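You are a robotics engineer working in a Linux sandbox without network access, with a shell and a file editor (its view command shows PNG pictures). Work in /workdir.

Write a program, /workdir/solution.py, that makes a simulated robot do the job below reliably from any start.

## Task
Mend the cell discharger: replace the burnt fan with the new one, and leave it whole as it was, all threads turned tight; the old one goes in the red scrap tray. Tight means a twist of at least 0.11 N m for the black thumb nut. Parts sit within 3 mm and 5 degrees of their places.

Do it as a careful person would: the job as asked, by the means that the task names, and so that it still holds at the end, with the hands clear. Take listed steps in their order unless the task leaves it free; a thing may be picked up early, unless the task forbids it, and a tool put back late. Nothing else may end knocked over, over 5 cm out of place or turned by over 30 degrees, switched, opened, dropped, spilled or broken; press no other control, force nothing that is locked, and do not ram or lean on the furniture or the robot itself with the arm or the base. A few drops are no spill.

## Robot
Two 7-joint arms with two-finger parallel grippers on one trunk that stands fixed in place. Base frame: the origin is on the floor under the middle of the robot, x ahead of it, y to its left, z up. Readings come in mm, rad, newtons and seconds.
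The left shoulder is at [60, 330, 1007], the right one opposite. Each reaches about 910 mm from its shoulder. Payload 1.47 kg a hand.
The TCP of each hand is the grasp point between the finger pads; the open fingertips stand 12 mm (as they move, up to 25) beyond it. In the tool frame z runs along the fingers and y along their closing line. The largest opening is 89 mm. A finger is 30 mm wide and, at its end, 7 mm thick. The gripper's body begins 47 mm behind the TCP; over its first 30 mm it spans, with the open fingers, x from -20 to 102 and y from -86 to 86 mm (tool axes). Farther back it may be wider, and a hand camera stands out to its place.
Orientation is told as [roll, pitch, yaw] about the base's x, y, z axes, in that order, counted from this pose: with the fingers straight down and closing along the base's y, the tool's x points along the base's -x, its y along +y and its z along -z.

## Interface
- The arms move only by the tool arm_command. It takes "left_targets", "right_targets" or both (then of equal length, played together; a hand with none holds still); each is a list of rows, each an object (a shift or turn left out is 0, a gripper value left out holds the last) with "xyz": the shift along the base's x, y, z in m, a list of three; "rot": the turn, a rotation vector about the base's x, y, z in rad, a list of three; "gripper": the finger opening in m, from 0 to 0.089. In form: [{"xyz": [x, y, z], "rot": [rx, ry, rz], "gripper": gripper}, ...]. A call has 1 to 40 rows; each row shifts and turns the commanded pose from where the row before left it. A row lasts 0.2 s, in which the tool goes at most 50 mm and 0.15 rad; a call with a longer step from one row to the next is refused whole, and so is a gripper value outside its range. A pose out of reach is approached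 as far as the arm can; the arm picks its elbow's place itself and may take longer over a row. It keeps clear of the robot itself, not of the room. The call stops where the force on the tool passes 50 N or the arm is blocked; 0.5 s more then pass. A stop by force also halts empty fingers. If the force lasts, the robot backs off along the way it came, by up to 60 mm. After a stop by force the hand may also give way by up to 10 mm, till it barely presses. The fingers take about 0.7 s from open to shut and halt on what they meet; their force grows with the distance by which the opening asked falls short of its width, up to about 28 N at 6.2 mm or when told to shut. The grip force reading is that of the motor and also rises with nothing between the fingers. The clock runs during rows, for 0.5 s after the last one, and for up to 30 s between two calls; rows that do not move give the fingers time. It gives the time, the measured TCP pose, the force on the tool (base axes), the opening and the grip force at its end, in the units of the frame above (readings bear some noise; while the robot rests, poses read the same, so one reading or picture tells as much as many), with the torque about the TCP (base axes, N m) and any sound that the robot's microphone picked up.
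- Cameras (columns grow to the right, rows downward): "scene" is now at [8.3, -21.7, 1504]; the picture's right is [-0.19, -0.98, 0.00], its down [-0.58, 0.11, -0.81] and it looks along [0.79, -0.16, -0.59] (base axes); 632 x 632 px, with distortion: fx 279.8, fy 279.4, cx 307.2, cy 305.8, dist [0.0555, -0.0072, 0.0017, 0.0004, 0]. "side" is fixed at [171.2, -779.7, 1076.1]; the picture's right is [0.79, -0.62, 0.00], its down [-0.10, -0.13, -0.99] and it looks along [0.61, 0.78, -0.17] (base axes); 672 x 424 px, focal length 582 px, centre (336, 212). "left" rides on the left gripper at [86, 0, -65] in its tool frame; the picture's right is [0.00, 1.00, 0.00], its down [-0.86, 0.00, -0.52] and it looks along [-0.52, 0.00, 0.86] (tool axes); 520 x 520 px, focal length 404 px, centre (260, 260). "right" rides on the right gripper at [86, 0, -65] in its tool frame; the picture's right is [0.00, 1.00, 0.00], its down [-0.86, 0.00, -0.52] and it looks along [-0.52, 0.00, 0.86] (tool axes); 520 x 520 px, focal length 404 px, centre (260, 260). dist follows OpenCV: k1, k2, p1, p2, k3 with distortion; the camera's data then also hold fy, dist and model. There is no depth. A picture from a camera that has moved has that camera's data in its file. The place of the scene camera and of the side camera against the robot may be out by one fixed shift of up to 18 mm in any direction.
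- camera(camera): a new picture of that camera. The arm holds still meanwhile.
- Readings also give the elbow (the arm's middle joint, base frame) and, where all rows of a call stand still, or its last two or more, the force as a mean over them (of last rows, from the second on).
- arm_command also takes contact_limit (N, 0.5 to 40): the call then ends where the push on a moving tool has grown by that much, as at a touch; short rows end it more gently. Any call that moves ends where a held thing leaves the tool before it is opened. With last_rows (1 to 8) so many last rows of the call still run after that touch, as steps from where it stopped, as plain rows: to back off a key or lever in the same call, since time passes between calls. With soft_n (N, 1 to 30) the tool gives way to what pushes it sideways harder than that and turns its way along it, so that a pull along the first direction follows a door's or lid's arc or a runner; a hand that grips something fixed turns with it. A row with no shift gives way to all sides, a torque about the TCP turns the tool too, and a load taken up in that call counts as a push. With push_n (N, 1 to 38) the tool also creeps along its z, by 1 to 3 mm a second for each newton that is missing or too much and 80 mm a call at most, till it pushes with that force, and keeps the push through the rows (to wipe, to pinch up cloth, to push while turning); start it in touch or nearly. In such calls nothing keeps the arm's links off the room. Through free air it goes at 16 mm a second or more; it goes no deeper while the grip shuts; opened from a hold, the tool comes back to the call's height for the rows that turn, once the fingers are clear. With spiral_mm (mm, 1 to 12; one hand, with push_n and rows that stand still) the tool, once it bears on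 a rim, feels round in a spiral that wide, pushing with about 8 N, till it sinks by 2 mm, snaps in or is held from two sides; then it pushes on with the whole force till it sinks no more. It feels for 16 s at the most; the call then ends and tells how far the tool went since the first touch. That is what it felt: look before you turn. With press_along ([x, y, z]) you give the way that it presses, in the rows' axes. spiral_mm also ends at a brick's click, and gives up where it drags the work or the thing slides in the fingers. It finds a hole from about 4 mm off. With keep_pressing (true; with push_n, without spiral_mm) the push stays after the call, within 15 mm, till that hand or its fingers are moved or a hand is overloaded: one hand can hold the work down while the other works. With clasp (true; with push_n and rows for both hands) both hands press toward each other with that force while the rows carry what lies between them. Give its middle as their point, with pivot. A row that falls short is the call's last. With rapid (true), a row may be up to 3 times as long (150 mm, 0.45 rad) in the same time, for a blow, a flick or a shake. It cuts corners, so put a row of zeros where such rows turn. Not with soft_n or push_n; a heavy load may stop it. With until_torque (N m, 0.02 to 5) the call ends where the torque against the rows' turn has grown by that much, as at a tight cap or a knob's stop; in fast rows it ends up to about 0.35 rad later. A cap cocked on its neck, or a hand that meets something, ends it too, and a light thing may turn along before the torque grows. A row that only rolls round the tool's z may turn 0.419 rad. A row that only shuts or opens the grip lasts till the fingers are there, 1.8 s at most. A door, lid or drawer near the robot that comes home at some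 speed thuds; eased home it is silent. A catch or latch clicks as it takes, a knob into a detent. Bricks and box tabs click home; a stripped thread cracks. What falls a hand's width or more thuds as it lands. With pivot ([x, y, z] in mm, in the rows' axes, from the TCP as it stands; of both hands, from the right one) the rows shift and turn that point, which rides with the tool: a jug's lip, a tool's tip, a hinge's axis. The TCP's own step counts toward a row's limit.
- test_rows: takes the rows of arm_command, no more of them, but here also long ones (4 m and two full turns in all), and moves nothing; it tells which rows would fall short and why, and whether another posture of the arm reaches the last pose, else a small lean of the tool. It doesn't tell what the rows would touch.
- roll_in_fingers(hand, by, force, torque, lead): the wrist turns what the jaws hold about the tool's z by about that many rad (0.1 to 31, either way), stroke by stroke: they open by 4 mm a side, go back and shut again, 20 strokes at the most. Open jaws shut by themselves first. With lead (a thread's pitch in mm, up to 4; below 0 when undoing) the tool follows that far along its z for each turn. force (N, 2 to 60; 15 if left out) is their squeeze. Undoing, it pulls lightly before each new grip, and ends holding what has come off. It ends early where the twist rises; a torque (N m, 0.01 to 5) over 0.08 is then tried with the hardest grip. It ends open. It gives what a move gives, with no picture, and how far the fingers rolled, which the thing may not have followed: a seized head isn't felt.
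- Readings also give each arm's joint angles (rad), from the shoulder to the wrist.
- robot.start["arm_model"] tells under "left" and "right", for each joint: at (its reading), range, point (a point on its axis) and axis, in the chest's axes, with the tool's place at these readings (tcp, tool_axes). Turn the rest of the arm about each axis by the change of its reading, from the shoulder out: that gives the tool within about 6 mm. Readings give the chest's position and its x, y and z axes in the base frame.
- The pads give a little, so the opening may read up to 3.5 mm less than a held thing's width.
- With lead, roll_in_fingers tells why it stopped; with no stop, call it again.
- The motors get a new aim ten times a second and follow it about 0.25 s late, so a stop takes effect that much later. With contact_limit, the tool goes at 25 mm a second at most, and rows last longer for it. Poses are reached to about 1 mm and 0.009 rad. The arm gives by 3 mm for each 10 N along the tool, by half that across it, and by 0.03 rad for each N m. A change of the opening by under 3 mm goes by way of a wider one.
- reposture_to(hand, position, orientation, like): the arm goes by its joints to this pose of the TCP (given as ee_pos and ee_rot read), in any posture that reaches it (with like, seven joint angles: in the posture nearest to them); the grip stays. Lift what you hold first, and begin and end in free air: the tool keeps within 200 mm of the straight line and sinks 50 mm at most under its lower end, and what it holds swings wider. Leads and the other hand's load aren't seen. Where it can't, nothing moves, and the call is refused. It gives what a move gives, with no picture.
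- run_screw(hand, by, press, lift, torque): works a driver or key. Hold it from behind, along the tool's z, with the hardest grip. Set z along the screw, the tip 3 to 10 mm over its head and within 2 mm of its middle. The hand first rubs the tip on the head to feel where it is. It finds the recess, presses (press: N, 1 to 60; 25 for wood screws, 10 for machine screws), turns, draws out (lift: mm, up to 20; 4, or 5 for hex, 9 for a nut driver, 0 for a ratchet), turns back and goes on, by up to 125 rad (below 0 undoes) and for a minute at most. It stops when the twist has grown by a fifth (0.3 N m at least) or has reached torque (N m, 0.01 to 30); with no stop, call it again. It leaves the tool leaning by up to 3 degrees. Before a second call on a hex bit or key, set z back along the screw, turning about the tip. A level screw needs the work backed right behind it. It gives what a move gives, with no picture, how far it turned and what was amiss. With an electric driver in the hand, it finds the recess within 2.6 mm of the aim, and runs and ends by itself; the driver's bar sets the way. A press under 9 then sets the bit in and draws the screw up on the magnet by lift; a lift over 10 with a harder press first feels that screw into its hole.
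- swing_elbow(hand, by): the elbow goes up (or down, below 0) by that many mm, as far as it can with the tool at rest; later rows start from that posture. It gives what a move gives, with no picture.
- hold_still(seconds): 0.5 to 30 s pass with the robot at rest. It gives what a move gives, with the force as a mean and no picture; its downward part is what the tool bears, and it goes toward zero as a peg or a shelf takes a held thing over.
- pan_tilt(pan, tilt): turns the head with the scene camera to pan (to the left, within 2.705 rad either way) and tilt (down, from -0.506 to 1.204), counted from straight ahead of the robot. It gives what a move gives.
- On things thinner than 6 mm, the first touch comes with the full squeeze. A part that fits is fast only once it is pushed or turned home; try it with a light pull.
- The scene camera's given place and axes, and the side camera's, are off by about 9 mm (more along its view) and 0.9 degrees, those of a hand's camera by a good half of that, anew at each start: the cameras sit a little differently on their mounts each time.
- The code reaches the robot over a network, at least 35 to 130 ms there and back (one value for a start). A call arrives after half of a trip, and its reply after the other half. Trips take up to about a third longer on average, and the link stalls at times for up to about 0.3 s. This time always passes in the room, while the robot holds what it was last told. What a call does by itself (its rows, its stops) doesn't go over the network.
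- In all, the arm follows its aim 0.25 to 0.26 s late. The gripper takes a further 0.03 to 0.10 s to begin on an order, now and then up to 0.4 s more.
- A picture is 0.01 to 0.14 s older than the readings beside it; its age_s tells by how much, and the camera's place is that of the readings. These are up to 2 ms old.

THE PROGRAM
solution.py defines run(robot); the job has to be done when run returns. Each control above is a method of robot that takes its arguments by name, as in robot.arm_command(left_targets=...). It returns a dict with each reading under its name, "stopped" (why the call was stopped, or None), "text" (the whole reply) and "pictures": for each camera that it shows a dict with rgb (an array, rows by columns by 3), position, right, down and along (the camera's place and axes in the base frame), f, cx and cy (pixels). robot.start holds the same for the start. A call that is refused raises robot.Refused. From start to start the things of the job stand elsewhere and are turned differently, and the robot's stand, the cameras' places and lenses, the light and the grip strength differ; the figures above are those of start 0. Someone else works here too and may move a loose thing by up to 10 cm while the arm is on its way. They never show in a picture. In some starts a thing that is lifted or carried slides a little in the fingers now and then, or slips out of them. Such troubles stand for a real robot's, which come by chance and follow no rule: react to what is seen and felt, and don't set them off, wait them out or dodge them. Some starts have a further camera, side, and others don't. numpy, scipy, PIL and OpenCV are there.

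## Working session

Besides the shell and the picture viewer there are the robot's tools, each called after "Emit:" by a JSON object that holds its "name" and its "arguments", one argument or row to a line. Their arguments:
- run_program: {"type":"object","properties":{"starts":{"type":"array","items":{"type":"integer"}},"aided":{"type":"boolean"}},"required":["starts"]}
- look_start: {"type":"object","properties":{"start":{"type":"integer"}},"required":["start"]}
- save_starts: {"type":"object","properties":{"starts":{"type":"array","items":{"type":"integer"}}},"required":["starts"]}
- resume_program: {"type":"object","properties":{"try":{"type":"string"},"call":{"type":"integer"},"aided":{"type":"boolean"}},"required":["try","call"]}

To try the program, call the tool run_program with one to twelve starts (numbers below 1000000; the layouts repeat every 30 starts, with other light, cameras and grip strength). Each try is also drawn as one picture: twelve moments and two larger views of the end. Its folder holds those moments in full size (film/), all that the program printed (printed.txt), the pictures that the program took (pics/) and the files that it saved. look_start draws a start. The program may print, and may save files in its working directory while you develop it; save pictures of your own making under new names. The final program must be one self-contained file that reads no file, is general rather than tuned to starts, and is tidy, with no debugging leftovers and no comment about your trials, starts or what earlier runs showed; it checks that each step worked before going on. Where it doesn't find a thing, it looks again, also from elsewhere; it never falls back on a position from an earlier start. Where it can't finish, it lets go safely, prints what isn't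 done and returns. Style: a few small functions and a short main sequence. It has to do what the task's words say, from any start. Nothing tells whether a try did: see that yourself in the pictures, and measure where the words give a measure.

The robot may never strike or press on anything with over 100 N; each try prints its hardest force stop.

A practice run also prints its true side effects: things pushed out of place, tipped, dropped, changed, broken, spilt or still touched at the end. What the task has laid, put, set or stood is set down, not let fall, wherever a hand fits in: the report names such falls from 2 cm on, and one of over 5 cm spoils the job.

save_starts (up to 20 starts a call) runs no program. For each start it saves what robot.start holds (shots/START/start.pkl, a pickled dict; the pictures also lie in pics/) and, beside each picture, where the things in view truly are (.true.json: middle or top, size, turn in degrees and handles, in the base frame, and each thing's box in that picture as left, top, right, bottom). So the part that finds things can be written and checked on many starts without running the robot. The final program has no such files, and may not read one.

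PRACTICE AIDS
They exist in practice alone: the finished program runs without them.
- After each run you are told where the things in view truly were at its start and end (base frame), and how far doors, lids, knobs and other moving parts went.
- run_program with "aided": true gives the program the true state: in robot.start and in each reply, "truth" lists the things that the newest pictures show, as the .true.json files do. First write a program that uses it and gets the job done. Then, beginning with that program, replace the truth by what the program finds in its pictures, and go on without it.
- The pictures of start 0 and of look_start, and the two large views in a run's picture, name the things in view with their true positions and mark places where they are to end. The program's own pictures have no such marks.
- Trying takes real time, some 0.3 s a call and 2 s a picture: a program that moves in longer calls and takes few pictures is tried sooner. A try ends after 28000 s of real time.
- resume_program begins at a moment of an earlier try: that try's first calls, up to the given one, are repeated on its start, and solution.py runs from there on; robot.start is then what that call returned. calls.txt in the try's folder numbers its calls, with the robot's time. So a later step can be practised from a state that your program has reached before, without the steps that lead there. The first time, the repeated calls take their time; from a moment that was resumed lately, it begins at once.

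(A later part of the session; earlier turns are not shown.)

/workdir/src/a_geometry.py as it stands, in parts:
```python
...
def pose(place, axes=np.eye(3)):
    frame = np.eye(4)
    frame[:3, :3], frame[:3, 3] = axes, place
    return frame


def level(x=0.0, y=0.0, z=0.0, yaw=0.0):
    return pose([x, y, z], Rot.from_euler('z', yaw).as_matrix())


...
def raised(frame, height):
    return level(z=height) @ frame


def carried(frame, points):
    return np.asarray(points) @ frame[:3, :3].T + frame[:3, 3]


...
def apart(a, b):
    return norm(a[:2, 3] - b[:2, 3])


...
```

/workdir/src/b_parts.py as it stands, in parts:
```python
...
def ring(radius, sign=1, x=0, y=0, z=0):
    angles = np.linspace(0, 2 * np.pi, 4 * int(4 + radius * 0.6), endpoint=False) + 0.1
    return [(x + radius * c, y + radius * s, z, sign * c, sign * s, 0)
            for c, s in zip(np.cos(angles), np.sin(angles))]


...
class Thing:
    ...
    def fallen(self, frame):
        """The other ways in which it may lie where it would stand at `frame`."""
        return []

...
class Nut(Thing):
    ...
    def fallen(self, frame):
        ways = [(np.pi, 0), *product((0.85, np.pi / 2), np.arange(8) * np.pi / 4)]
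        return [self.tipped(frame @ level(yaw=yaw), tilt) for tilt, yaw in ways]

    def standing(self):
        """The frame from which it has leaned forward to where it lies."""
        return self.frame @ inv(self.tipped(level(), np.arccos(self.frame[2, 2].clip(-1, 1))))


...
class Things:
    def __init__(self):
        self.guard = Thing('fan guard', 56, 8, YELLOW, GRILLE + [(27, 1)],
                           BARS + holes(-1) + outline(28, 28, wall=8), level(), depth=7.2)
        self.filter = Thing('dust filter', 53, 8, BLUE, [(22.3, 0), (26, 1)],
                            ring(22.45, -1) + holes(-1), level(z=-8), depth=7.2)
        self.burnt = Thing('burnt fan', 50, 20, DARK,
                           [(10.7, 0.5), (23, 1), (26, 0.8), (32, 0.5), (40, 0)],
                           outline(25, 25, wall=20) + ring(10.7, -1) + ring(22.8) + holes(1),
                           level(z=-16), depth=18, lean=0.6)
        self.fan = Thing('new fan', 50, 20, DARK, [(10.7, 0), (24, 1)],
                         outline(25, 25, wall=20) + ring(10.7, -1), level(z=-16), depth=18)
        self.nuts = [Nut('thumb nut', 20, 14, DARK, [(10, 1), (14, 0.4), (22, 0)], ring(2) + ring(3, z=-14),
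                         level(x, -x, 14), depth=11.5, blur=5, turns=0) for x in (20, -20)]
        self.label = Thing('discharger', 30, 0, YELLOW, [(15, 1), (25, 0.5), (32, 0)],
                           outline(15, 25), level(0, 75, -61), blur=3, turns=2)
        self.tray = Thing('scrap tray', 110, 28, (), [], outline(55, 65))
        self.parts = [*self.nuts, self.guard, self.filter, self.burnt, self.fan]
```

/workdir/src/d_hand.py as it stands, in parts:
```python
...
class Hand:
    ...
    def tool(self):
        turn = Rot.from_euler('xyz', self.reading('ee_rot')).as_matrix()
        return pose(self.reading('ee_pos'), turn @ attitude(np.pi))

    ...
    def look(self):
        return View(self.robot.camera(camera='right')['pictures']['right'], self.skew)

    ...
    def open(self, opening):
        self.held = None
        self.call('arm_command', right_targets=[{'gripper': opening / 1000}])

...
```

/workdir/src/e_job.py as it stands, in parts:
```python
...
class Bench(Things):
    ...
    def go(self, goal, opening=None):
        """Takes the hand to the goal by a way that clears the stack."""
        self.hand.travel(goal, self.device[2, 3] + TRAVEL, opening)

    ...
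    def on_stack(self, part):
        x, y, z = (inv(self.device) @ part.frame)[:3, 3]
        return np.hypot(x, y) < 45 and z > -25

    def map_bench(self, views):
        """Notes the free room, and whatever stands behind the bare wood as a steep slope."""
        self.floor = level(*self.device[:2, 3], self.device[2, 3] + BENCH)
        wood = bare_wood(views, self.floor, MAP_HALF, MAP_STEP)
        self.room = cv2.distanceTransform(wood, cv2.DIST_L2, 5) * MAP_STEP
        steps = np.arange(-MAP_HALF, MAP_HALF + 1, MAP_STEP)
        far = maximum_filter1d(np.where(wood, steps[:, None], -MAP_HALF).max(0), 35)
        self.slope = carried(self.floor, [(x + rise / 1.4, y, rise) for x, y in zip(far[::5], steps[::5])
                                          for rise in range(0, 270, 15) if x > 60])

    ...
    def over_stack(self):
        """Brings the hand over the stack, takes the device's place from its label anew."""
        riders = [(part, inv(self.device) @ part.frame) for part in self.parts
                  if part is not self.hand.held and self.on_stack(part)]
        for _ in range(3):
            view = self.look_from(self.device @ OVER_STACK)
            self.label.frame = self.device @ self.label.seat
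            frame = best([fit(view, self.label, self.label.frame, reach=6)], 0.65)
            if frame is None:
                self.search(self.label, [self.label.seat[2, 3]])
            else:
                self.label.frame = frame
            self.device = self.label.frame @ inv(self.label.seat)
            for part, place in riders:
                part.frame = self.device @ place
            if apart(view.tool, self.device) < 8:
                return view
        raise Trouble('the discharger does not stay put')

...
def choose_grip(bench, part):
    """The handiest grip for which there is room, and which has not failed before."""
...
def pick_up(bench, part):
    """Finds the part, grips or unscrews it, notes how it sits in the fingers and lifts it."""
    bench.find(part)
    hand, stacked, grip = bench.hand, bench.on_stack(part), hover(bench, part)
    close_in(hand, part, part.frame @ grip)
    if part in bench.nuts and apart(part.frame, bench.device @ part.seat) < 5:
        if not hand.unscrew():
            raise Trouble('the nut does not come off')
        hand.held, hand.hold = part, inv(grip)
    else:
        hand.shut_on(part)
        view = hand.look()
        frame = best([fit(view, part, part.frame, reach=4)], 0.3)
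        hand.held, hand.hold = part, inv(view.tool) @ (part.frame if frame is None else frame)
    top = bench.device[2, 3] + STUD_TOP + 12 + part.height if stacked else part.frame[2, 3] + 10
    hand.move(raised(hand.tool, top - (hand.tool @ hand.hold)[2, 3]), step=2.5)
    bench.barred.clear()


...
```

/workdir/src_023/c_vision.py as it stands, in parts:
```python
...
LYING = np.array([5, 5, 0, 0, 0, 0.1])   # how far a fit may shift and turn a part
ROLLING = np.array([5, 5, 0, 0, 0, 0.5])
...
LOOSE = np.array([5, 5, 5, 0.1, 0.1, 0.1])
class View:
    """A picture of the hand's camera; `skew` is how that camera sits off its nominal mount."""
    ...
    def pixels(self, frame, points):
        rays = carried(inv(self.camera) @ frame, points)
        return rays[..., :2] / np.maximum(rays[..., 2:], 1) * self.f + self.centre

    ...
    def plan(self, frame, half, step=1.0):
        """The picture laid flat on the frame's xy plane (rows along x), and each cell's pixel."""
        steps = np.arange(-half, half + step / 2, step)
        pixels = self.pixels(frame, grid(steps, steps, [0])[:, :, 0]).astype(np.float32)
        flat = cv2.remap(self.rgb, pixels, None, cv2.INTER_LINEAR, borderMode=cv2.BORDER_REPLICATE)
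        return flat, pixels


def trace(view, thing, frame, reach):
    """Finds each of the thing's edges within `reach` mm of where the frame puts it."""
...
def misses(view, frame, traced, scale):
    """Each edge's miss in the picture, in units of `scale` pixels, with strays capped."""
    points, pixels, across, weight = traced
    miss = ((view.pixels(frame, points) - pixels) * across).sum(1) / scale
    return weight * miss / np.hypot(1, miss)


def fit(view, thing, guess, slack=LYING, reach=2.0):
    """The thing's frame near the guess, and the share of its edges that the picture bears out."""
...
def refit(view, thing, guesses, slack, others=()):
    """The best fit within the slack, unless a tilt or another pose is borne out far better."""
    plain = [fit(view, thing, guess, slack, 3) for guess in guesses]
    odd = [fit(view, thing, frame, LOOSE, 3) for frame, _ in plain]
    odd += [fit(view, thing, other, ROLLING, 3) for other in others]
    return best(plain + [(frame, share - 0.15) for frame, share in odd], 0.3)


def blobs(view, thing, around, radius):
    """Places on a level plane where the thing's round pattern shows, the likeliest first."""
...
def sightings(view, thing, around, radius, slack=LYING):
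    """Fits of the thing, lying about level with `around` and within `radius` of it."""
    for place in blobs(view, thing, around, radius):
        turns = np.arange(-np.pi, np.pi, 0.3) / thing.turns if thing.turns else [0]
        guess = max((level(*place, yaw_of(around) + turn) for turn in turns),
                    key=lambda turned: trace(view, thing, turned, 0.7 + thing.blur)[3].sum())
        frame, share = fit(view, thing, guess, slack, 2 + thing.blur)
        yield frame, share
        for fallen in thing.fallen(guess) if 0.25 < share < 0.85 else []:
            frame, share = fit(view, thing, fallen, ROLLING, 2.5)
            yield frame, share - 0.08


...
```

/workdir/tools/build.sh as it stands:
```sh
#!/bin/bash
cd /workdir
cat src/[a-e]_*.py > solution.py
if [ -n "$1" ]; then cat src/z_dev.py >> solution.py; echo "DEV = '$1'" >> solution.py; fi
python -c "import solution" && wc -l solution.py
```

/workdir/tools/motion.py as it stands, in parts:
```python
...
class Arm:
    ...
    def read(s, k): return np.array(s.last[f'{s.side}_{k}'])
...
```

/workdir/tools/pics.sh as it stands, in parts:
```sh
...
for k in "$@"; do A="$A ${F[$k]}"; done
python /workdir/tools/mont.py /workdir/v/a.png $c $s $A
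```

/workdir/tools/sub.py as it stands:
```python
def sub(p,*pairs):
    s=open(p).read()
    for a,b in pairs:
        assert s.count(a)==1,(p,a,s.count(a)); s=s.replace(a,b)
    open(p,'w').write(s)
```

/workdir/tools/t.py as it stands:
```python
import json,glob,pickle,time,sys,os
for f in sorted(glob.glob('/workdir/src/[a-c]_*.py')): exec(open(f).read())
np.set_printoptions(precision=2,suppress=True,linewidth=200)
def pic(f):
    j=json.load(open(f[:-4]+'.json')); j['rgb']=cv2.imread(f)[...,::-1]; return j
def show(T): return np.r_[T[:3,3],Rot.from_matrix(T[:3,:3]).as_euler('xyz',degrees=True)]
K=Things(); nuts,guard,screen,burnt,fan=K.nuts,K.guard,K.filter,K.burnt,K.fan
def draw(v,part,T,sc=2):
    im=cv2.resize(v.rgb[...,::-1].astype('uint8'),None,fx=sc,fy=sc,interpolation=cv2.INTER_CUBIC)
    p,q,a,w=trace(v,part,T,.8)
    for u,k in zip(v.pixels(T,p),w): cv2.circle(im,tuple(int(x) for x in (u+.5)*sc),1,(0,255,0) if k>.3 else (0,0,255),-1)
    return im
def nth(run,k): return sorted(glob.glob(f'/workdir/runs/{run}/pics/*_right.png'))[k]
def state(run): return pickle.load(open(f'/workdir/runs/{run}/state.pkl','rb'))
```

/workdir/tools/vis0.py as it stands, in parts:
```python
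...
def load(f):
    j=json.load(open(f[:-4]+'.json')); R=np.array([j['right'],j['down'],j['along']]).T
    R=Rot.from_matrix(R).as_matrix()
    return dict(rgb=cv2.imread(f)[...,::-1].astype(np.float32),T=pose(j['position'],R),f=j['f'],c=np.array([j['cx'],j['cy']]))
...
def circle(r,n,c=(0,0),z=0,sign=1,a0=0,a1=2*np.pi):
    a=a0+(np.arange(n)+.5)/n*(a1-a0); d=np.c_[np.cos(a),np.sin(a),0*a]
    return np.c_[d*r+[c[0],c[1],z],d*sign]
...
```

```bash
cd /workdir; cat > /tmp/m2.py <<'E'
exec(open('tools/t.py').read())
S=pickle.load(open('/tmp/nutset2.pkl','rb')); nut=nuts[0]
def cls(t): return 0 if t<20 else 50 if t<70 else 90 if t<130 else 180
def tl(f): return np.degrees(np.arccos(f[2,2].clip(-1,1)))
def B(v,f,reach,tol):
    t=trace(v,nut,f,reach); w=t[3]; return np.mean((w>.3)&(abs(misses(v,f,t,1))<tol*w))
def C(v,f,reach,sc):
    t=trace(v,nut,f,reach); return np.mean(t[3]-misses(v,f,t,sc)**2/np.maximum(t[3],1e-6))
M={'A':lambda v,f,s:s,'B2':lambda v,f,s:B(v,f,2,.7),'B3':lambda v,f,s:B(v,f,3,.7),'B2t':lambda v,f,s:B(v,f,2,.55),'C.8':lambda v,f,s:C(v,f,.8,1),'C2':lambda v,f,s:C(v,f,2,1),'C3':lambda v,f,s:C(v,f,3,1),'C2f':lambda v,f,s:C(v,f,2,.7)}
R={}
for q in S:
    if not q['F']: continue
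    v=View(pic(nth(q['run'],q['k'])),q['skew']); c=cls(q['tilt'])
    for n,fn in M.items():
        sc=[(cls(tl(f)),fn(v,f,s)) for f,s in q['F']]
        right=max([s for k,s in sc if k==c] or [0]); wrong=max([s for k,s in sc if k!=c and {k,c}!={0,180}] or [0]); flip=max([s for k,s in sc if k!=c and {k,c}=={0,180}] or [0])
        R.setdefault((q['kind'],c),{}).setdefault(n,[]).append((right,right-wrong,right-flip))
for k in sorted(R):
    print(k,len(R[k]['A']))
    for n,v in R[k].items(): v=np.array(v); print('   %-5s'%n,*[np.percentile(v[:,j],[0,10,50]) for j in range(3 if k[1] in(0,180) else 2)])
E
time python /tmp/m2.py
```

```text
('far', 0) 50
   A     [0.68 0.71 0.84] [-0.08 -0.01  0.08] [-0.01  0.03  0.13]
   B2    [0.63 0.71 0.81] [-0.07 -0.01  0.09] [0.   0.03 0.12]
   B3    [0.6  0.69 0.79] [-0.12 -0.02  0.07] [0.   0.01 0.11]
   B2t   [0.6  0.63 0.71] [-0.03  0.01  0.07] [-0.06 -0.01  0.04]
   C.8   [0.66 0.7  0.74] [-0.07 -0.01  0.04] [-0.01  0.04  0.09]
   C2    [0.63 0.69 0.74] [-0.04  0.01  0.06] [-0.    0.04  0.08]
   C3    [0.61 0.68 0.73] [-0.06  0.01  0.06] [-0.01  0.03  0.08]
   C2f   [0.57 0.63 0.68] [-0.02  0.03  0.07] [-0.04  0.01  0.06]
('far', 50) 2
   A     [0.93 0.93 0.95] [0.24 0.24 0.24]
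   B2    [0.91 0.92 0.94] [0.21 0.21 0.23]
   B3    [0.91 0.92 0.94] [0.21 0.21 0.23]
   B2t   [0.88 0.89 0.9 ] [0.22 0.23 0.24]
   C.8   [0.81 0.81 0.83] [0.16 0.16 0.17]
   C2    [0.81 0.81 0.83] [0.16 0.16 0.16]
   C3    [0.8  0.81 0.83] [0.16 0.16 0.17]
   C2f   [0.75 0.75 0.77] [0.15 0.15 0.15]
('far', 90) 42
   A     [0.5  0.5  0.61] [-0.17 -0.02  0.09]
   B2    [0.44 0.48 0.57] [-0.21 -0.02  0.11]
   B3    [0.35 0.44 0.55] [-0.19 -0.03  0.13]
   B2t   [0.35 0.4  0.51] [-0.23  0.02  0.16]
   C.8   [0.43 0.47 0.53] [-0.15 -0.01  0.12]
   C2    [0.4  0.44 0.53] [-0.17 -0.01  0.13]
   C3    [0.38 0.41 0.51] [-0.2  -0.01  0.13]
   C2f   [0.34 0.39 0.49] [-0.18 -0.    0.13]
('far', 180) 24
   A     [0.18 0.26 0.67] [-0.48 -0.35 -0.03] [-0.49 -0.34 -0.04]
   B2    [0.16 0.2  0.64] [-0.48 -0.38 -0.02] [-0.5  -0.43 -0.03]
   B3    [0.13 0.19 0.64] [-0.5  -0.39 -0.02] [-0.47 -0.43 -0.03]
   B2t   [0.12 0.14 0.59] [-0.38 -0.32  0.09] [-0.37 -0.32  0.04]
   C.8   [0.18 0.26 0.62] [-0.44 -0.37 -0.06] [-0.41 -0.34 -0.03]
   C2    [0.17 0.22 0.6 ] [-0.41 -0.36 -0.02] [-0.41 -0.36 -0.02]
   C3    [0.12 0.22 0.6 ] [-0.41 -0.35 -0.01] [-0.41 -0.36 -0.02]
   C2f   [0.13 0.17 0.56] [-0.38 -0.32  0.03] [-0.36 -0.3   0.03]
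('near', 0) 43
   A     [0.46 0.89 0.94] [-0.09  0.3   0.34] [0.03 0.52 0.57]
   B2    [0.41 0.88 0.94] [-0.13  0.28  0.34] [-0.01  0.53  0.57]
   B3    [0.41 0.88 0.94] [-0.13  0.28  0.34] [-0.01  0.53  0.57]
   B2t   [0.37 0.68 0.79] [-0.04  0.18  0.29] [-0.15  0.38  0.5 ]
   C.8   [0.49 0.73 0.81] [-0.03  0.19  0.27] [0.03 0.33 0.43]
   C2    [0.45 0.73 0.81] [-0.06  0.19  0.27] [-0.02  0.33  0.45]
   C3    [0.45 0.73 0.81] [-0.06  0.19  0.27] [-0.02  0.33  0.45]
   C2f   [0.39 0.67 0.74] [-0.04  0.19  0.25] [-0.06  0.34  0.43]
('near', 50) 2
   A     [0.58 0.62 0.75] [0.06 0.1  0.25]
   B2    [0.58 0.61 0.73] [0.06 0.1  0.27]
   B3    [0.58 0.61 0.73] [0.06 0.1  0.27]
   B2t   [0.42 0.46 0.62] [-0.02  0.02  0.22]
   C.8   [0.53 0.56 0.65] [0.04 0.06 0.15]
   C2    [0.53 0.56 0.64] [0.04 0.06 0.18]
   C3    [0.54 0.56 0.64] [0.04 0.06 0.18]
   C2f   [0.45 0.47 0.57] [0.01 0.04 0.17]
('near', 90) 8
   A     [0.69 0.7  0.8 ] [0.27 0.31 0.35]
   B2    [0.69 0.7  0.77] [0.29 0.33 0.37]
   B3    [0.67 0.7  0.77] [0.31 0.33 0.38]
   B2t   [0.6  0.62 0.67] [0.27 0.28 0.36]
   C.8   [0.65 0.65 0.72] [0.17 0.17 0.29]
   C2    [0.64 0.65 0.72] [0.17 0.17 0.28]
   C3    [0.64 0.65 0.72] [0.17 0.17 0.29]
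   C2f   [0.59 0.59 0.64] [0.15 0.16 0.27]
('near', 180) 17
   A     [0.46 0.47 0.51] [-0.19  0.    0.07] [-0.34 -0.31 -0.28]
   B2    [0.46 0.46 0.51] [-0.21  0.04  0.08] [-0.29 -0.24 -0.18]
   B3    [0.44 0.46 0.51] [-0.21  0.04  0.08] [-0.28 -0.24 -0.18]
   B2t   [0.37 0.39 0.43] [-0.15  0.    0.05] [-0.25 -0.24 -0.18]
   C.8   [0.48 0.49 0.52] [-0.05  0.06  0.09] [-0.24 -0.23 -0.2 ]
   C2    [0.47 0.49 0.51] [-0.04  0.05  0.08] [-0.19 -0.17 -0.13]
   C3    [0.47 0.49 0.51] [-0.04  0.05  0.09] [-0.18 -0.17 -0.13]
   C2f   [0.41 0.42 0.44] [-0.08  0.04  0.06] [-0.18 -0.16 -0.13]
real	1m20.969s
user	1m18.156s
sys	0m2.967s
```

```bash
cd /workdir; cat > /tmp/m3.py <<'E'
exec(open('tools/t.py').read())
S=pickle.load(open('/tmp/nutset2.pkl','rb')); nut=nuts[0]
def cls(t): return 0 if t<20 else 50 if t<70 else 90 if t<130 else 180
def tl(f): return np.degrees(np.arccos(f[2,2].clip(-1,1)))
ims=[]
def tile(q,c):
    v=View(pic(nth(q['run'],q['k'])),q['skew']); f,s=max([p for p in q['F'] if cls(tl(p[0]))==c],key=lambda p:p[1])
    sc=4 if q['kind']=='near' else 7; im=cv2.resize((255*(v.rgb[...,::-1]/255)**.55).astype('uint8'),None,fx=sc,fy=sc,interpolation=cv2.INTER_CUBIC)
    p,qq,a,w=trace(v,nut,f,.8)
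    for u,k in zip(v.pixels(f,p),w): cv2.circle(im,tuple(int(x) for x in (u+.5)*sc),1,(0,255,0) if k>.3 else (0,0,255),-1)
    u=((v.pixels(f,np.array([0,0,-7.]))+.5)*sc).astype(int); im=cv2.getRectSubPix(im,(340,340),tuple(map(float,u)))
    cv2.putText(im,'%s %d %s T%d c%d %.2f'%(q['run'].replace('_start','/'),q['k'],q['kind'],q['tilt'],c,s),(2,14),0,.5,(255,0,0),1); return im
A=[q for q in S if q['run']=='023_start111' and q['k'] in(113,114)]
for q in A: ims+=[tile(q,0),tile(q,90)]
B=[q for q in S if q['kind']=='near' and cls(q['tilt'])==180]
print([(q['run'][1:3],q['run'][9:],q['k']) for q in B])
for q in B[::5][:4]: ims+=[tile(q,0),tile(q,180)]
cv2.imwrite('v/a.png',np.vstack([np.hstack(ims[k:k+4]) for k in range(0,len(ims),4)]))
E
python /tmp/m3.py
```

```text
[('17', '8', 17), ('18', '11', 18), ('18', '8', 17), ('18', '8', 59), ('18', '8', 65), ('18', '8', 71), ('18', '8', 76), ('18', '8', 81), ('18', '8', 88), ('18', '8', 94), ('18', '8', 98), ('18', '8', 104), ('18', '8', 110), ('18', '8', 115), ('18', '8', 121), ('22', '8', 26), ('22', '8', 75)]
```

View /workdir/v/a.png

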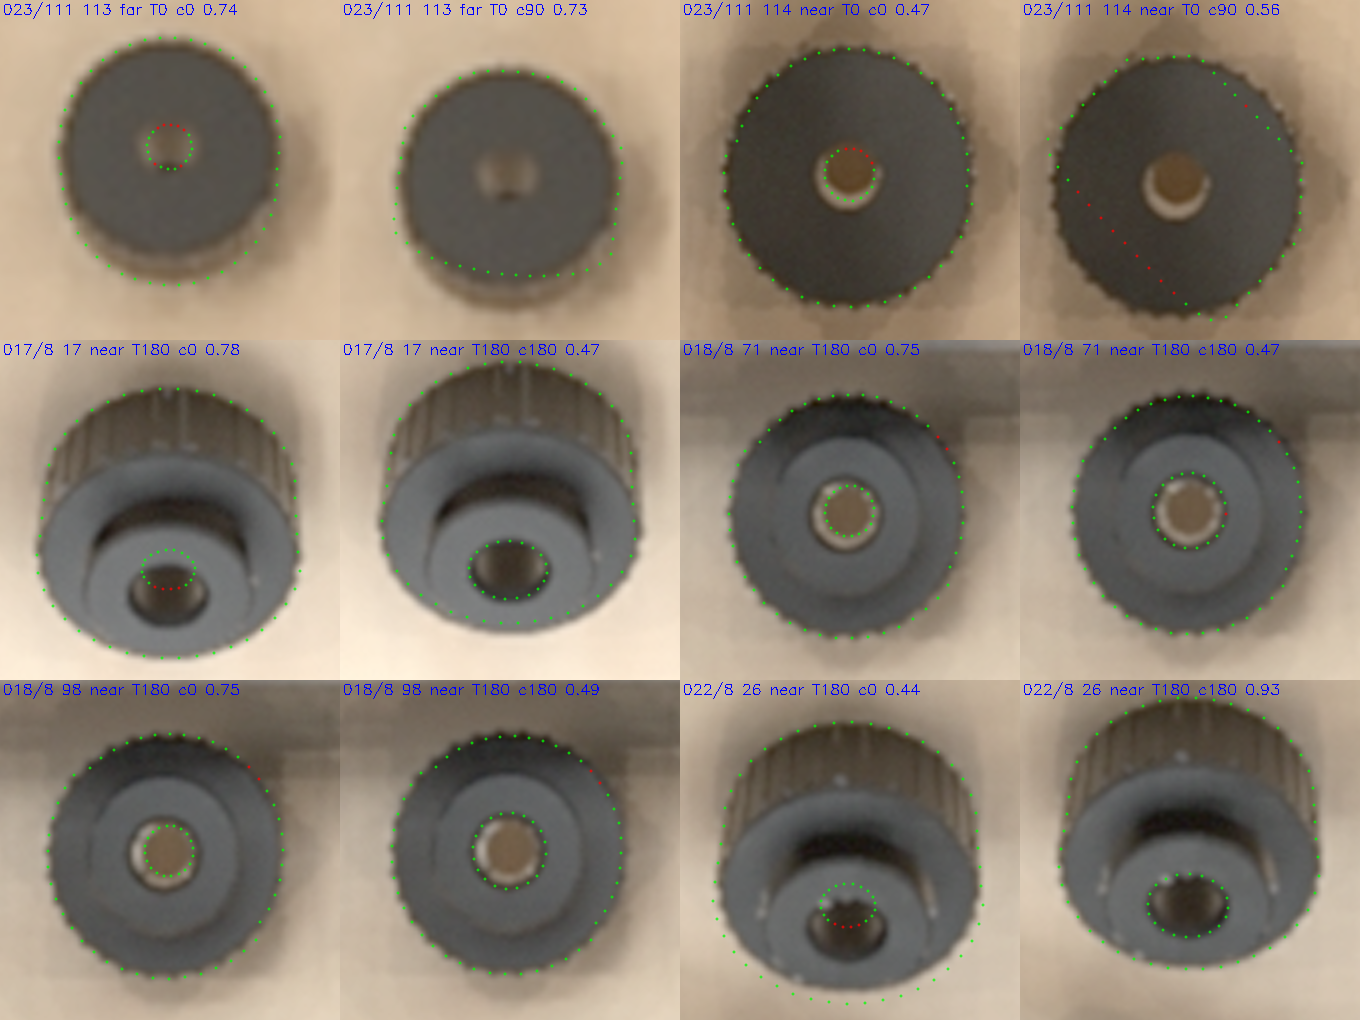

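```bash
cd /workdir; cat > /tmp/m4.py <<'E'
exec(open('tools/t.py').read())
S=pickle.load(open('/tmp/nutset2.pkl','rb')); nut=nuts[0]
ims=[]
Q=[q for q in S if q['kind']=='near' and q['tilt']==0][::4][:12]
for q in Q:
    v=View(pic(nth(q['run'],q['k'])),q['skew']); f=fit(v,nut,level(*q['x'][:2],q['z']))[0]
    im=v.plan(f,5,.04)[0]; im=np.uint8(255*np.clip(im/im.max(),0,1)**.7)[::-1,::-1,::-1].copy()
    for r,c in((2,(0,255,0)),(2.6,(0,0,255))):
        for a in np.arange(0,6.28,.3): cv2.circle(im,(int(125+r*25*np.cos(a)),int(125+r*25*np.sin(a))),1,c,-1)
    ims.append(im)
ims+=[0*ims[0]]*(-len(ims)%6)
cv2.imwrite('v/a.png',np.vstack([np.hstack(ims[k:k+6]) for k in range(0,len(ims),6)]))
E
python /tmp/m4.py
```

```text
(no output)
```

View /workdir/v/a.png

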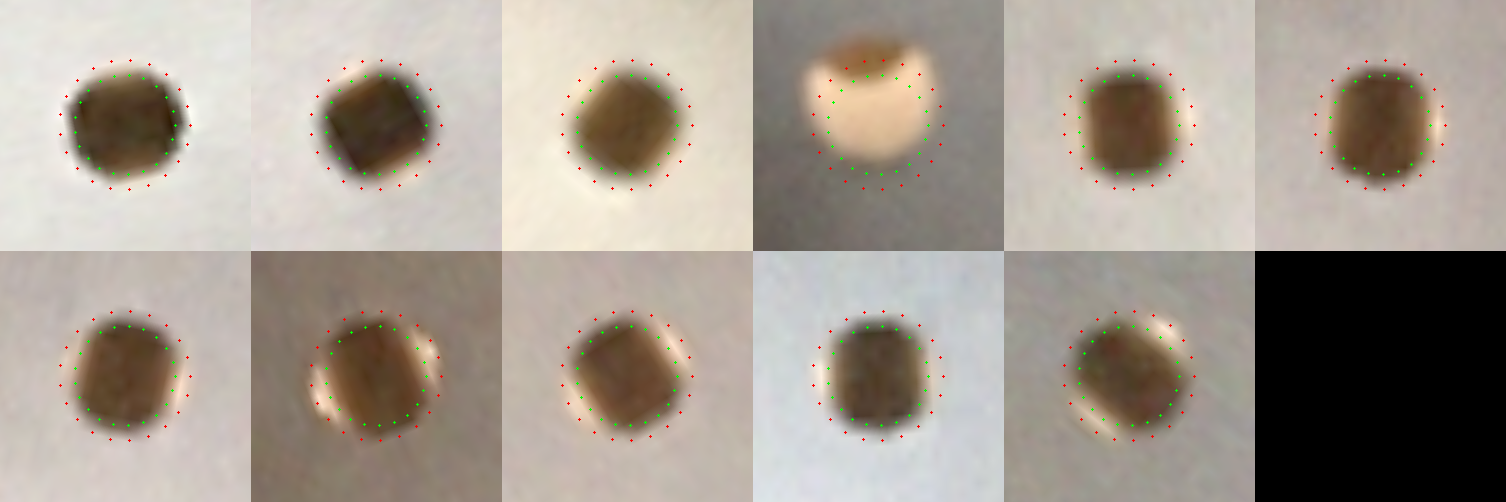

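```bash
cd /workdir; cat > /tmp/m5.py <<'E'
exec(open('tools/t.py').read())
from multiprocessing import Pool
S=pickle.load(open('/tmp/nutset.pkl','rb')); nut=nuts[0]
S=[q for q in S if q['tilt'] is not None]
def cls(t): return 0 if t<20 else 50 if t<70 else 90 if t<130 else 180
def tl(f): return np.degrees(np.arccos(f[2,2].clip(-1,1)))
nut.edges=ring(float(sys.argv[1]))+ring(3,z=-14)
def B(v,f,mm):
    t=trace(v,nut,f,.8); w=t[3]; px=norm((inv(f)@v.camera)[:3,3])/v.f
    return np.mean((w>.3)&(abs(misses(v,f,t,max(1,mm/px)))<.7*w))
def one(q):
    v=View(pic(nth(q['run'],q['k'])),q['skew']); x=q['x']; at=level(x[0],x[1],q['z'])
    if q['kind']=='far':
        b=sorted(blobs(v,nut,at,25),key=lambda p:norm(p[:2]-x[:2]))[:1]
        if not b: return []
        g=level(*b[0]); F=[fit(v,nut,g,LYING,7)]+[fit(v,nut,f,ROLLING,2.5) for f in nut.fallen(g)]
    else:
        f=pose(x[:3],Rot.from_euler('xyz',x[3:],degrees=True).as_matrix()); st=level(*carried(f,[0,0,-7])[:2],q['z'])
        F=[fit(v,nut,f,ROLLING,3) for f in [st]+nut.fallen(st)]
    return [(cls(tl(f)),[B(v,f,mm) for mm in (0,.4,.5,.6)]) for f,s in F]
with Pool(2) as P: A=P.map(one,S)
R={}
for q,sc in zip(S,A):
    if not sc: continue
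    c=cls(q['tilt'])
    for n in range(4):
        right=max([s[n] for k,s in sc if k==c] or [0]); wrong=max([s[n] for k,s in sc if k!=c and {k,c}!={0,180}] or [0]); flip=max([s[n] for k,s in sc if k!=c and {k,c}=={0,180}] or [0])
        R.setdefault((q['kind'],c),{}).setdefault(n,[]).append((right,right-wrong,right-flip))
for k in sorted(R):
    print(k,len(R[k][0]))
    for n,v in R[k].items():
        if k[0]=='near' or n==0: v=np.array(v); print('   %-5s'%n,*[np.percentile(v[:,j],[0,10,50]) for j in range(3 if k[1] in(0,180) else 2)])
E
export OMP_NUM_THREADS=1; time python /tmp/m5.py 2.0; python /tmp/m5.py 2.35
```

```text
('far', 0) 50
   0     [0.68 0.72 0.84] [-0.1  -0.02  0.08] [0.   0.04 0.13]
('far', 50) 2
   0     [0.91 0.92 0.94] [0.22 0.22 0.24]
('far', 90) 42
   0     [0.48 0.5  0.62] [-0.17 -0.02  0.1 ]
('far', 180) 24
   0     [0.21 0.27 0.66] [-0.48 -0.38 -0.05] [-0.51 -0.42 -0.05]
('near', 0) 43
   0     [0.47 0.9  0.94] [-0.13  0.29  0.34] [-0.03  0.53  0.56]
   1     [0.51 0.93 0.97] [-0.13  0.28  0.32] [0.01 0.53 0.59]
   2     [0.6  0.97 1.  ] [-0.08  0.27  0.3 ] [-0.03  0.5   0.54]
   3     [0.69 0.99 1.  ] [-0.02  0.23  0.27] [0.04 0.47 0.51]
('near', 50) 2
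   0     [0.6  0.63 0.75] [0.09 0.12 0.23]
   1     [0.67 0.69 0.79] [0.04 0.08 0.22]
   2     [0.69 0.71 0.81] [0.02 0.06 0.2 ]
   3     [0.73 0.75 0.84] [0.04 0.07 0.19]
('near', 90) 8
   0     [0.69 0.7  0.8 ] [0.32 0.35 0.4 ]
   1     [0.71 0.78 0.82] [0.22 0.26 0.36]
   2     [0.73 0.79 0.86] [0.17 0.23 0.32]
   3     [0.79 0.82 0.88] [0.17 0.22 0.33]
('near', 180) 17
   0     [0.47 0.48 0.53] [0.01 0.04 0.09] [-0.37 -0.32 -0.25]
   1     [0.49 0.51 0.54] [0.01 0.05 0.1 ] [-0.37 -0.32 -0.28]
   2     [0.59 0.6  0.65] [0.09 0.1  0.18] [-0.32 -0.29 -0.21]
   3     [0.66 0.66 0.72] [0.12 0.13 0.21] [-0.29 -0.26 -0.18]
('far', 0) 50
   0     [0.76 0.81 0.88] [-0.03  0.06  0.13] [0.03 0.1  0.18]
('far', 50) 2
   0     [0.87 0.87 0.9 ] [0.16 0.17 0.18]
('far', 90) 42
   0     [0.48 0.5  0.62] [-0.17 -0.02  0.12]
('far', 180) 24
   0     [0.21 0.27 0.66] [-0.48 -0.38 -0.06] [-0.62 -0.54 -0.18]
('near', 0) 43
   0     [0.59 0.77 0.84] [0.07 0.18 0.24] [0.18 0.4  0.47]
   1     [0.65 0.81 0.9 ] [0.03 0.17 0.25] [0.18 0.43 0.5 ]
   2     [0.69 0.87 0.94] [0.   0.19 0.25] [0.06 0.42 0.51]
   3     [0.71 0.93 1.  ] [-0.    0.2   0.25] [0.06 0.43 0.51]
('near', 50) 2
   0     [0.6  0.63 0.71] [0.09 0.11 0.2 ]
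   1     [0.67 0.68 0.75] [0.04 0.07 0.18]
   2     [0.69 0.7  0.76] [0.02 0.05 0.16]
   3     [0.73 0.74 0.81] [0.04 0.06 0.15]
('near', 90) 8
   0     [0.69 0.7  0.78] [0.19 0.2  0.37]
   1     [0.71 0.76 0.81] [0.11 0.15 0.36]
   2     [0.73 0.77 0.84] [0.09 0.14 0.35]
   3     [0.79 0.81 0.88] [0.12 0.17 0.36]
('near', 180) 17
   0     [0.47 0.48 0.53] [0.01 0.04 0.09] [-0.31 -0.27 -0.21]
   1     [0.49 0.51 0.54] [0.01 0.05 0.1 ] [-0.34 -0.31 -0.24]
   2     [0.59 0.6  0.65] [0.09 0.1  0.16] [-0.31 -0.28 -0.22]
   3     [0.66 0.66 0.72] [0.1  0.12 0.19] [-0.29 -0.26 -0.22]
real	2m0.341s
user	3m54.351s
sys	0m2.661s
```

```bash
cd /workdir; cat > /tmp/m6.py <<'E'
exec(open('tools/t.py').read())
S=pickle.load(open('/tmp/nutset.pkl','rb')); nut=nuts[0]
for q in [q for q in S if q['kind']=='near' and q['tilt']==180][::2]:
    v=View(pic(nth(q['run'],q['k'])),q['skew']); x=q['x']; out=[]
    f=pose(x[:3],Rot.from_euler('xyz',x[3:],degrees=True).as_matrix()); st=level(*carried(f,[0,0,-7])[:2],q['z'])
    for dz in (0,2,4): g,s=fit(v,nut,raised(nut.fallen(st)[0],dz),ROLLING,3); out.append('%.2f'%s)
    g,s=fit(v,nut,nut.fallen(st)[0],LOOSE,3)
    print(q['run'],q['k'],'z %.1f'%q['z'],x,out,show(g),round(s,2))
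E
python /tmp/m6.py; grep -h "DROPPED" runs/017_start8/log.txt runs/018_start8/log.txt
```

```text
017_start8 17 z 754.4 [ 555.33 -184.33  751.38   -0.6    -2.42  -16.29] ['0.93', '0.93', '0.82'] [ 555.01 -184.36  740.46 -179.47    0.69  178.33] 0.96
018_start8 17 z 753.9 [ 556.71 -189.41  739.95 -180.      0.    161.67] ['0.93', '0.91', '0.85'] [ 556.73 -189.46  739.82 -179.28    0.95  178.34] 0.96
018_start8 65 z 753.9 [ 688.83 -188.36  753.95    0.      0.     73.73] ['0.50', '0.63', '0.69'] [ 689.04 -188.78  742.76 -178.47    1.79 -179.88] 0.71
018_start8 76 z 753.9 [ 688.86 -188.51  753.95    0.      0.     73.73] ['0.47', '0.63', '0.72'] [ 688.74 -189.25  741.76 -176.76    0.58 -179.95] 0.69
018_start8 88 z 753.9 [ 688.65 -188.5   753.95    0.      0.     73.73] ['0.51', '0.68', '0.74'] [ 688.8  -188.86  742.66 -178.6     1.59 -179.93] 0.76
018_start8 98 z 753.9 [ 688.71 -188.53  753.95    0.      0.     73.73] ['0.50', '0.65', '0.72'] [ 688.91 -188.84  743.29 -179.02    1.64  179.87] 0.76
018_start8 110 z 753.9 [ 688.67 -188.51  753.95    0.      0.     73.73] ['0.54', '0.69', '0.74'] [ 688.37 -189.39  742.17 -176.95   -0.49 -179.62] 0.78
018_start8 121 z 753.9 [ 688.55 -188.4   753.95    0.      0.     73.73] ['0.49', '0.69', '0.76'] [ 688.48 -189.36  740.73 -175.59    1.27 -179.85] 0.76
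022_start8 75 z 754.1 [ 680.35 -210.14  740.12  180.      0.     74.98] ['0.87', '0.85', '0.85'] [ 680.27 -210.2   740.12 -179.22   -0.32  177.9 ] 0.9
DROPPED 1.35 0 14 [([555.0, -184.0, 747.0], 180)]
DROPPED 1.35 -0.8 14 [([531.0, 15.0, 749.0], 90)]
DROPPED 1.1 0.0 10 [([571.0, -178.0, 749.0], 90)]
DROPPED 0 0 100 [([263.0, 634.0, 10.0], 89)]
DROPPED 1.35 0 14 [([557.0, -190.0, 747.0], 180)]
DROPPED 0.3 0 50 [([600.0, -213.0, 749.0], 90)]
DROPPED 0.6 0.3 50 [([688.0, -189.0, 747.0], 180)]
```

```bash
cd /workdir; cat > /tmp/ed9.py <<'E'
import sys; sys.path.insert(0,'/workdir/tools')
from sub import sub
sub('src/b_parts.py',
("ring(2) + ring(3, z=-14)","ring(2.1) + ring(3, z=-14)"))
sub('src/c_vision.py',
('''    """Fits of the thing, lying about level with `around` and within `radius` of it."""''',
 '''    """Upright fits of the thing, about level with `around` and within `radius` of it."""'''),
('''        yield frame, share
        for fallen in thing.fallen(guess) if 0.25 < share < 0.85 else []:
            frame, share = fit(view, thing, fallen, ROLLING, 2.5)
            yield frame, share - 0.08
''','''        fallen = thing.fallen(guess) if 0.25 < share < 0.7 else []
        yield frame, max([share] + [fit(view, thing, way, ROLLING, 2.5)[1] - 0.08 for way in fallen])
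'''),
("odd += [fit(view, thing, other, ROLLING, 3) for other in others]","odd += [fit(view, thing, other, ROLLING, 4) for other in others]"),
)
sub('src/e_job.py',
('''    def map_bench(self''','''    def at_seat(self, part):
        return self.on_stack(part) and apart(part.frame, self.device @ part.seat) < 5

    def map_bench(self'''),
('''    for _ in range(3):
        grip, before = choose_grip(bench, part), part.frame
        bench.go(raised(before, part.depth + 12) @ grip, part.width + 14)
        if bench.on_stack(part):
            return grip
        view, stand = bench.hand.look(), before if part.turns else part.standing()
        frame = refit(view, part, [before], LYING, [stand] + part.fallen(stand))
''','''    for other_ways in (part.fallen(part.frame), []):
        grip, before = choose_grip(bench, part), part.frame
        bench.go(raised(before, part.depth + 12) @ grip, part.width + 14)
        if bench.at_seat(part):
            return grip
        frame = refit(bench.hand.look(), part, [before], LYING, other_ways)
'''),
("    if part in bench.nuts and apart(part.frame, bench.device @ part.seat) < 5:","    if part in bench.nuts and bench.at_seat(part):"),
)
E
python /tmp/ed9.py; cat > /tmp/m7.py <<'E'
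exec(open('tools/t.py').read())
from multiprocessing import Pool
S=pickle.load(open('/tmp/nutset.pkl','rb')); nut=nuts[0]
def tl(f): return 'none' if f is None else 't%d'%np.degrees(np.arccos(f[2,2].clip(-1,1)))
P=[(a,b) for a,b in zip(S,S[1:]) if a['kind']=='far' and b['kind']=='near' and a['run']==b['run'] and b['k']-a['k']==1 and not (a['run']=='018_start8' and a['k']>72)]
def one(ab):
    a,b=ab; v=View(pic(nth(a['run'],a['k'])),a['skew']); w=View(pic(nth(b['run'],b['k'])),b['skew'])
    f,s=max(sightings(v,nut,level(*a['x'][:2],a['z']),25),key=lambda q:q[1],default=(None,0))
    if f is None: return
    g=refit(w,nut,[f],LYING,nut.fallen(f)); old=pose(b['x'][:3],Rot.from_euler('xyz',b['x'][3:],degrees=True).as_matrix())
    up=fit(w,nut,f,LYING,3)[1]; ot=max(fit(w,nut,o,ROLLING,4)[1] for o in nut.fallen(f))
    return a['run'].replace('_start','/'),a['k'],b['tilt'],tl(old),'far %.2f'%s,'lean %.1f'%np.arccos(-w.tool[2,2]),tl(g),round(up,2),round(ot,2)
with Pool(2) as Q: R=[r for r in Q.map(one,P) if r]
ok=[r for r in R if r[2]==0 and r[6]=='t0' and r[7]-r[8]>.1]
print(len(ok),'plain; min far',min(r[4] for r in ok),'min up',min(r[7] for r in ok))
for r in R:
    if r not in ok: print(*r)
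E
export OMP_NUM_THREADS=1; time python /tmp/m7.py
```

```text
40 plain; min far far 0.68 min up 0.85
015/28 120 None t0 far 0.93 lean 0.0 t0 0.91 0.62
015/5 104 0 t7 far 0.74 lean 0.5 t0 0.59 0.58
016/0 16 None t0 far 0.81 lean 0.0 t0 0.94 0.59
016/0 25 None t45 far 0.92 lean 0.0 t48 0.46 0.63
016/3 16 None t45 far 0.92 lean 0.0 t0 0.47 0.56
016/3 24 None t0 far 0.85 lean 0.0 t0 0.91 0.59
016/3 31 None t0 far 0.78 lean 0.0 t0 0.88 0.57
016/3 37 None t90 far 0.88 lean 0.8 t89 0.38 0.75
017/3 16 90 t90 far 0.86 lean 0.8 t89 0.28 0.79
017/3 28 None t48 far 0.75 lean 0.6 t48 0.41 0.9
017/3 34 None t3 far 0.79 lean 0.0 t180 0.46 0.85
017/3 41 50 t48 far 0.86 lean 0.0 t48 0.29 0.58
017/3 49 None t0 far 0.93 lean 0.0 t0 0.93 0.56
017/3 56 50 t48 far 0.83 lean 0.8 t48 0.41 0.87
017/3 64 None t0 far 0.85 lean 0.0 t0 0.91 0.58
017/3 72 90 t90 far 0.77 lean 0.0 t89 0.43 0.97
017/3 79 None t48 far 0.92 lean 0.0 t3 0.41 0.53
017/3 86 None t0 far 0.90 lean 0.0 t0 0.91 0.59
017/3 93 0 t1 far 0.71 lean 0.8 t1 0.56 0.5
017/8 16 180 t2 far 0.81 lean 0.0 t180 0.47 0.93
017/8 23 90 t90 far 0.73 lean 0.0 t89 0.43 0.84
017/8 30 None t48 far 0.92 lean 0.0 t0 0.47 0.57
017/8 38 None t0 far 0.82 lean 0.0 t0 0.94 0.57
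017/8 45 90 t90 far 0.86 lean 0.8 t89 0.31 0.79
017/8 52 None t48 far 0.86 lean 0.5 t48 0.47 0.81
017/8 62 None t0 far 0.87 lean 0.0 t0 0.93 0.57
018/11 17 180 t180 far 0.74 lean 0.0 t180 0.46 0.9
018/11 29 None t90 far 0.84 lean 0.0 t89 0.46 0.76
018/11 37 None t0 far 0.71 lean 0.0 t0 0.96 0.6
018/8 16 180 t179 far 0.79 lean 0.0 t180 0.49 0.91
018/8 25 None t90 far 0.84 lean 0.0 t89 0.44 0.84
018/8 36 None t0 far 0.81 lean 0.0 t0 0.91 0.56
018/8 42 90 t90 far 0.82 lean 0.0 t89 0.44 0.88
018/8 49 None t0 far 0.76 lean 0.0 t0 0.91 0.56
018/8 58 180 t0 far 0.74 lean 0.8 t0 0.78 0.63
018/8 64 180 t0 far 0.72 lean 0.8 t0 0.74 0.51
018/8 70 180 t0 far 0.72 lean 0.8 t0 0.76 0.47
022/11 30 90 t90 far 0.83 lean 0.0 t89 0.34 0.69
022/11 37 None t90 far 0.84 lean 0.3 t89 0.41 0.96
022/11 46 None t48 far 0.91 lean 0.0 t0 0.56 0.69
022/11 53 None t90 far 0.88 lean 0.0 t89 0.29 0.81
022/11 62 None t48 far 0.80 lean 0.0 t89 0.28 0.81
022/8 25 180 t180 far 0.72 lean 0.0 t180 0.47 0.93
022/8 37 None t90 far 0.84 lean 0.0 t89 0.41 0.82
022/8 45 None t0 far 0.82 lean 0.0 t0 0.91 0.57
022/8 53 90 t90 far 0.84 lean 0.8 t89 0.28 0.81
022/8 61 None t0 far 0.82 lean 0.0 t0 0.91 0.58
022/8 74 180 t180 far 0.81 lean 0.0 t180 0.43 0.88
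022/8 81 None t90 far 0.84 lean 0.0 t89 0.47 0.81
022/8 88 None t0 far 0.78 lean 0.0 t0 0.94 0.56
022/8 97 90 t89 far 0.69 lean 0.0 t89 0.28 0.71
022/8 113 None t48 far 0.77 lean 0.0 t89 0.44 0.99
022/8 120 None t48 far 0.88 lean 0.3 t0 0.54 0.66
022/8 127 None t0 far 0.79 lean 0.0 t0 0.94 0.56
023/111 113 0 t90 far 0.76 lean 0.8 t4 0.51 0.52
real	2m32.797s
user	4m55.158s
sys	0m5.803s
```

```bash
cd /workdir; cat > /tmp/ed10.py <<'E'
import sys; sys.path.insert(0,'/workdir/tools')
from sub import sub
sub('src/c_vision.py',
('''    """Upright fits of the thing, about level with `around` and within `radius` of it."""''',
 '''    """Fits of the thing, lying about level with `around` and within `radius` of it."""'''),
('''        fallen = thing.fallen(guess) if 0.25 < share < 0.7 else []
        yield frame, max([share] + [fit(view, thing, way, ROLLING, 2.5)[1] - 0.08 for way in fallen])
''','''        yield frame, share
        for fallen in thing.fallen(guess) if 0.25 < share < 0.85 else []:
            frame, share = fit(view, thing, fallen, ROLLING, 2.5)
            yield frame, share - 0.16
'''),
)
sub('src/e_job.py',
('''    for other_ways in (part.fallen(part.frame), []):
''','''    for _ in range(3):
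'''),
('''        frame = refit(bench.hand.look(), part, [before], LYING, other_ways)
''','''        view, stand = bench.hand.look(), before if part.turns else part.standing()
        frame = refit(view, part, [before], LYING, [stand] + part.fallen(stand))
'''),
)
E
python /tmp/ed10.py; sed -i "s/g=refit(w,nut,\[f\],LYING,nut.fallen(f));/nut.frame=f; st=nut.standing(); g=refit(w,nut,[f],LYING,[st]+nut.fallen(st));/; s/up=fit(w,nut,f,LYING,3)\[1\]; ot=.*/up=max(q[1] for q in sightings(v,nut,level(*a['x'][:2],a['z']),25) if upright(q[0])); ot=max([q[1] for q in sightings(v,nut,level(*a['x'][:2],a['z']),25) if not upright(q[0])] or [0])/; s/'far %.2f'%s/'far %.2f '%s+tl(f)/; s/r\[7\]-r\[8\]>.1/r[7]-r[8]>.1 or r[3]==r[6]=='t0' and r[7]-r[8]>.1/" /tmp/m7.py; export OMP_NUM_THREADS=1; time python /tmp/m7.py
```

```text
58 plain; min far far 0.71 t0 min up 0.71
016/0 25 None t45 far 0.84 t48 lean 0.0 t48 0.69 0.84
016/3 16 None t45 far 0.84 t48 lean 0.0 t48 0.5 0.84
016/3 37 None t90 far 0.80 t89 lean 0.8 t89 0.54 0.8
017/3 16 90 t90 far 0.78 t89 lean 0.8 t89 0.51 0.78
017/3 28 None t48 far 0.83 t48 lean 0.6 t48 0.75 0.83
017/3 34 None t3 far 0.79 t0 lean 0.0 t180 0.79 0.55
017/3 41 50 t48 far 0.78 t48 lean 0.0 t43 0.69 0.78
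017/3 56 50 t48 far 0.75 t48 lean 0.8 t48 0.69 0.75
017/3 72 90 t90 far 0.69 t89 lean 0.0 t89 0.44 0.69
017/3 79 None t48 far 0.84 t48 lean 0.0 t40 0.57 0.84
017/3 93 0 t1 far 0.71 t0 lean 0.8 t1 0.71 0.52
017/8 16 180 t2 far 0.81 t0 lean 0.0 t180 0.81 0.63
017/8 23 90 t90 far 0.65 t89 lean 0.0 t89 0.41 0.65
017/8 30 None t48 far 0.84 t89 lean 0.0 t48 0.59 0.84
017/8 45 90 t90 far 0.78 t89 lean 0.8 t89 0.59 0.78
017/8 52 None t48 far 0.78 t48 lean 0.5 t48 0.6 0.78
018/11 17 180 t180 far 0.74 t0 lean 0.0 t180 0.74 0.69
018/11 29 None t90 far 0.76 t89 lean 0.0 t89 0.43 0.76
018/8 16 180 t179 far 0.79 t0 lean 0.0 t180 0.79 0.68
018/8 25 None t90 far 0.76 t89 lean 0.0 t89 0.44 0.76
018/8 42 90 t90 far 0.74 t89 lean 0.0 t89 0.53 0.74
018/8 64 180 t0 far 0.72 t0 lean 0.8 t0 0.72 0.63
022/11 30 90 t90 far 0.75 t89 lean 0.0 t89 0.65 0.75
022/11 37 None t90 far 0.76 t89 lean 0.3 t89 0.53 0.76
022/11 46 None t48 far 0.83 t48 lean 0.0 t48 0.54 0.83
022/11 53 None t90 far 0.80 t89 lean 0.0 t89 0.44 0.8
022/11 62 None t48 far 0.71 t89 lean 0.0 t89 0.5 0.72
022/8 25 180 t180 far 0.72 t0 lean 0.0 t180 0.72 0.59
022/8 37 None t90 far 0.76 t89 lean 0.0 t89 0.5 0.76
022/8 53 90 t90 far 0.76 t89 lean 0.8 t89 0.57 0.76
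022/8 74 180 t180 far 0.81 t0 lean 0.0 t180 0.81 0.65
022/8 81 None t90 far 0.76 t89 lean 0.0 t89 0.57 0.76
022/8 97 90 t89 far 0.61 t89 lean 0.0 t89 0.41 0.61
022/8 113 None t48 far 0.69 t89 lean 0.0 t89 0.51 0.69
022/8 120 None t48 far 0.80 t48 lean 0.3 t48 0.59 0.8
023/111 93 0 t0 far 0.68 t0 lean 0.0 t0 0.68 0.59
023/111 113 0 t90 far 0.76 t0 lean 0.8 t4 0.76 0.57
real	3m15.180s
user	6m16.344s
sys	0m3.801s
```

```bash
cd /workdir; tools/build.sh full; cp -r src src_024
```

```text
1054 solution.py
```

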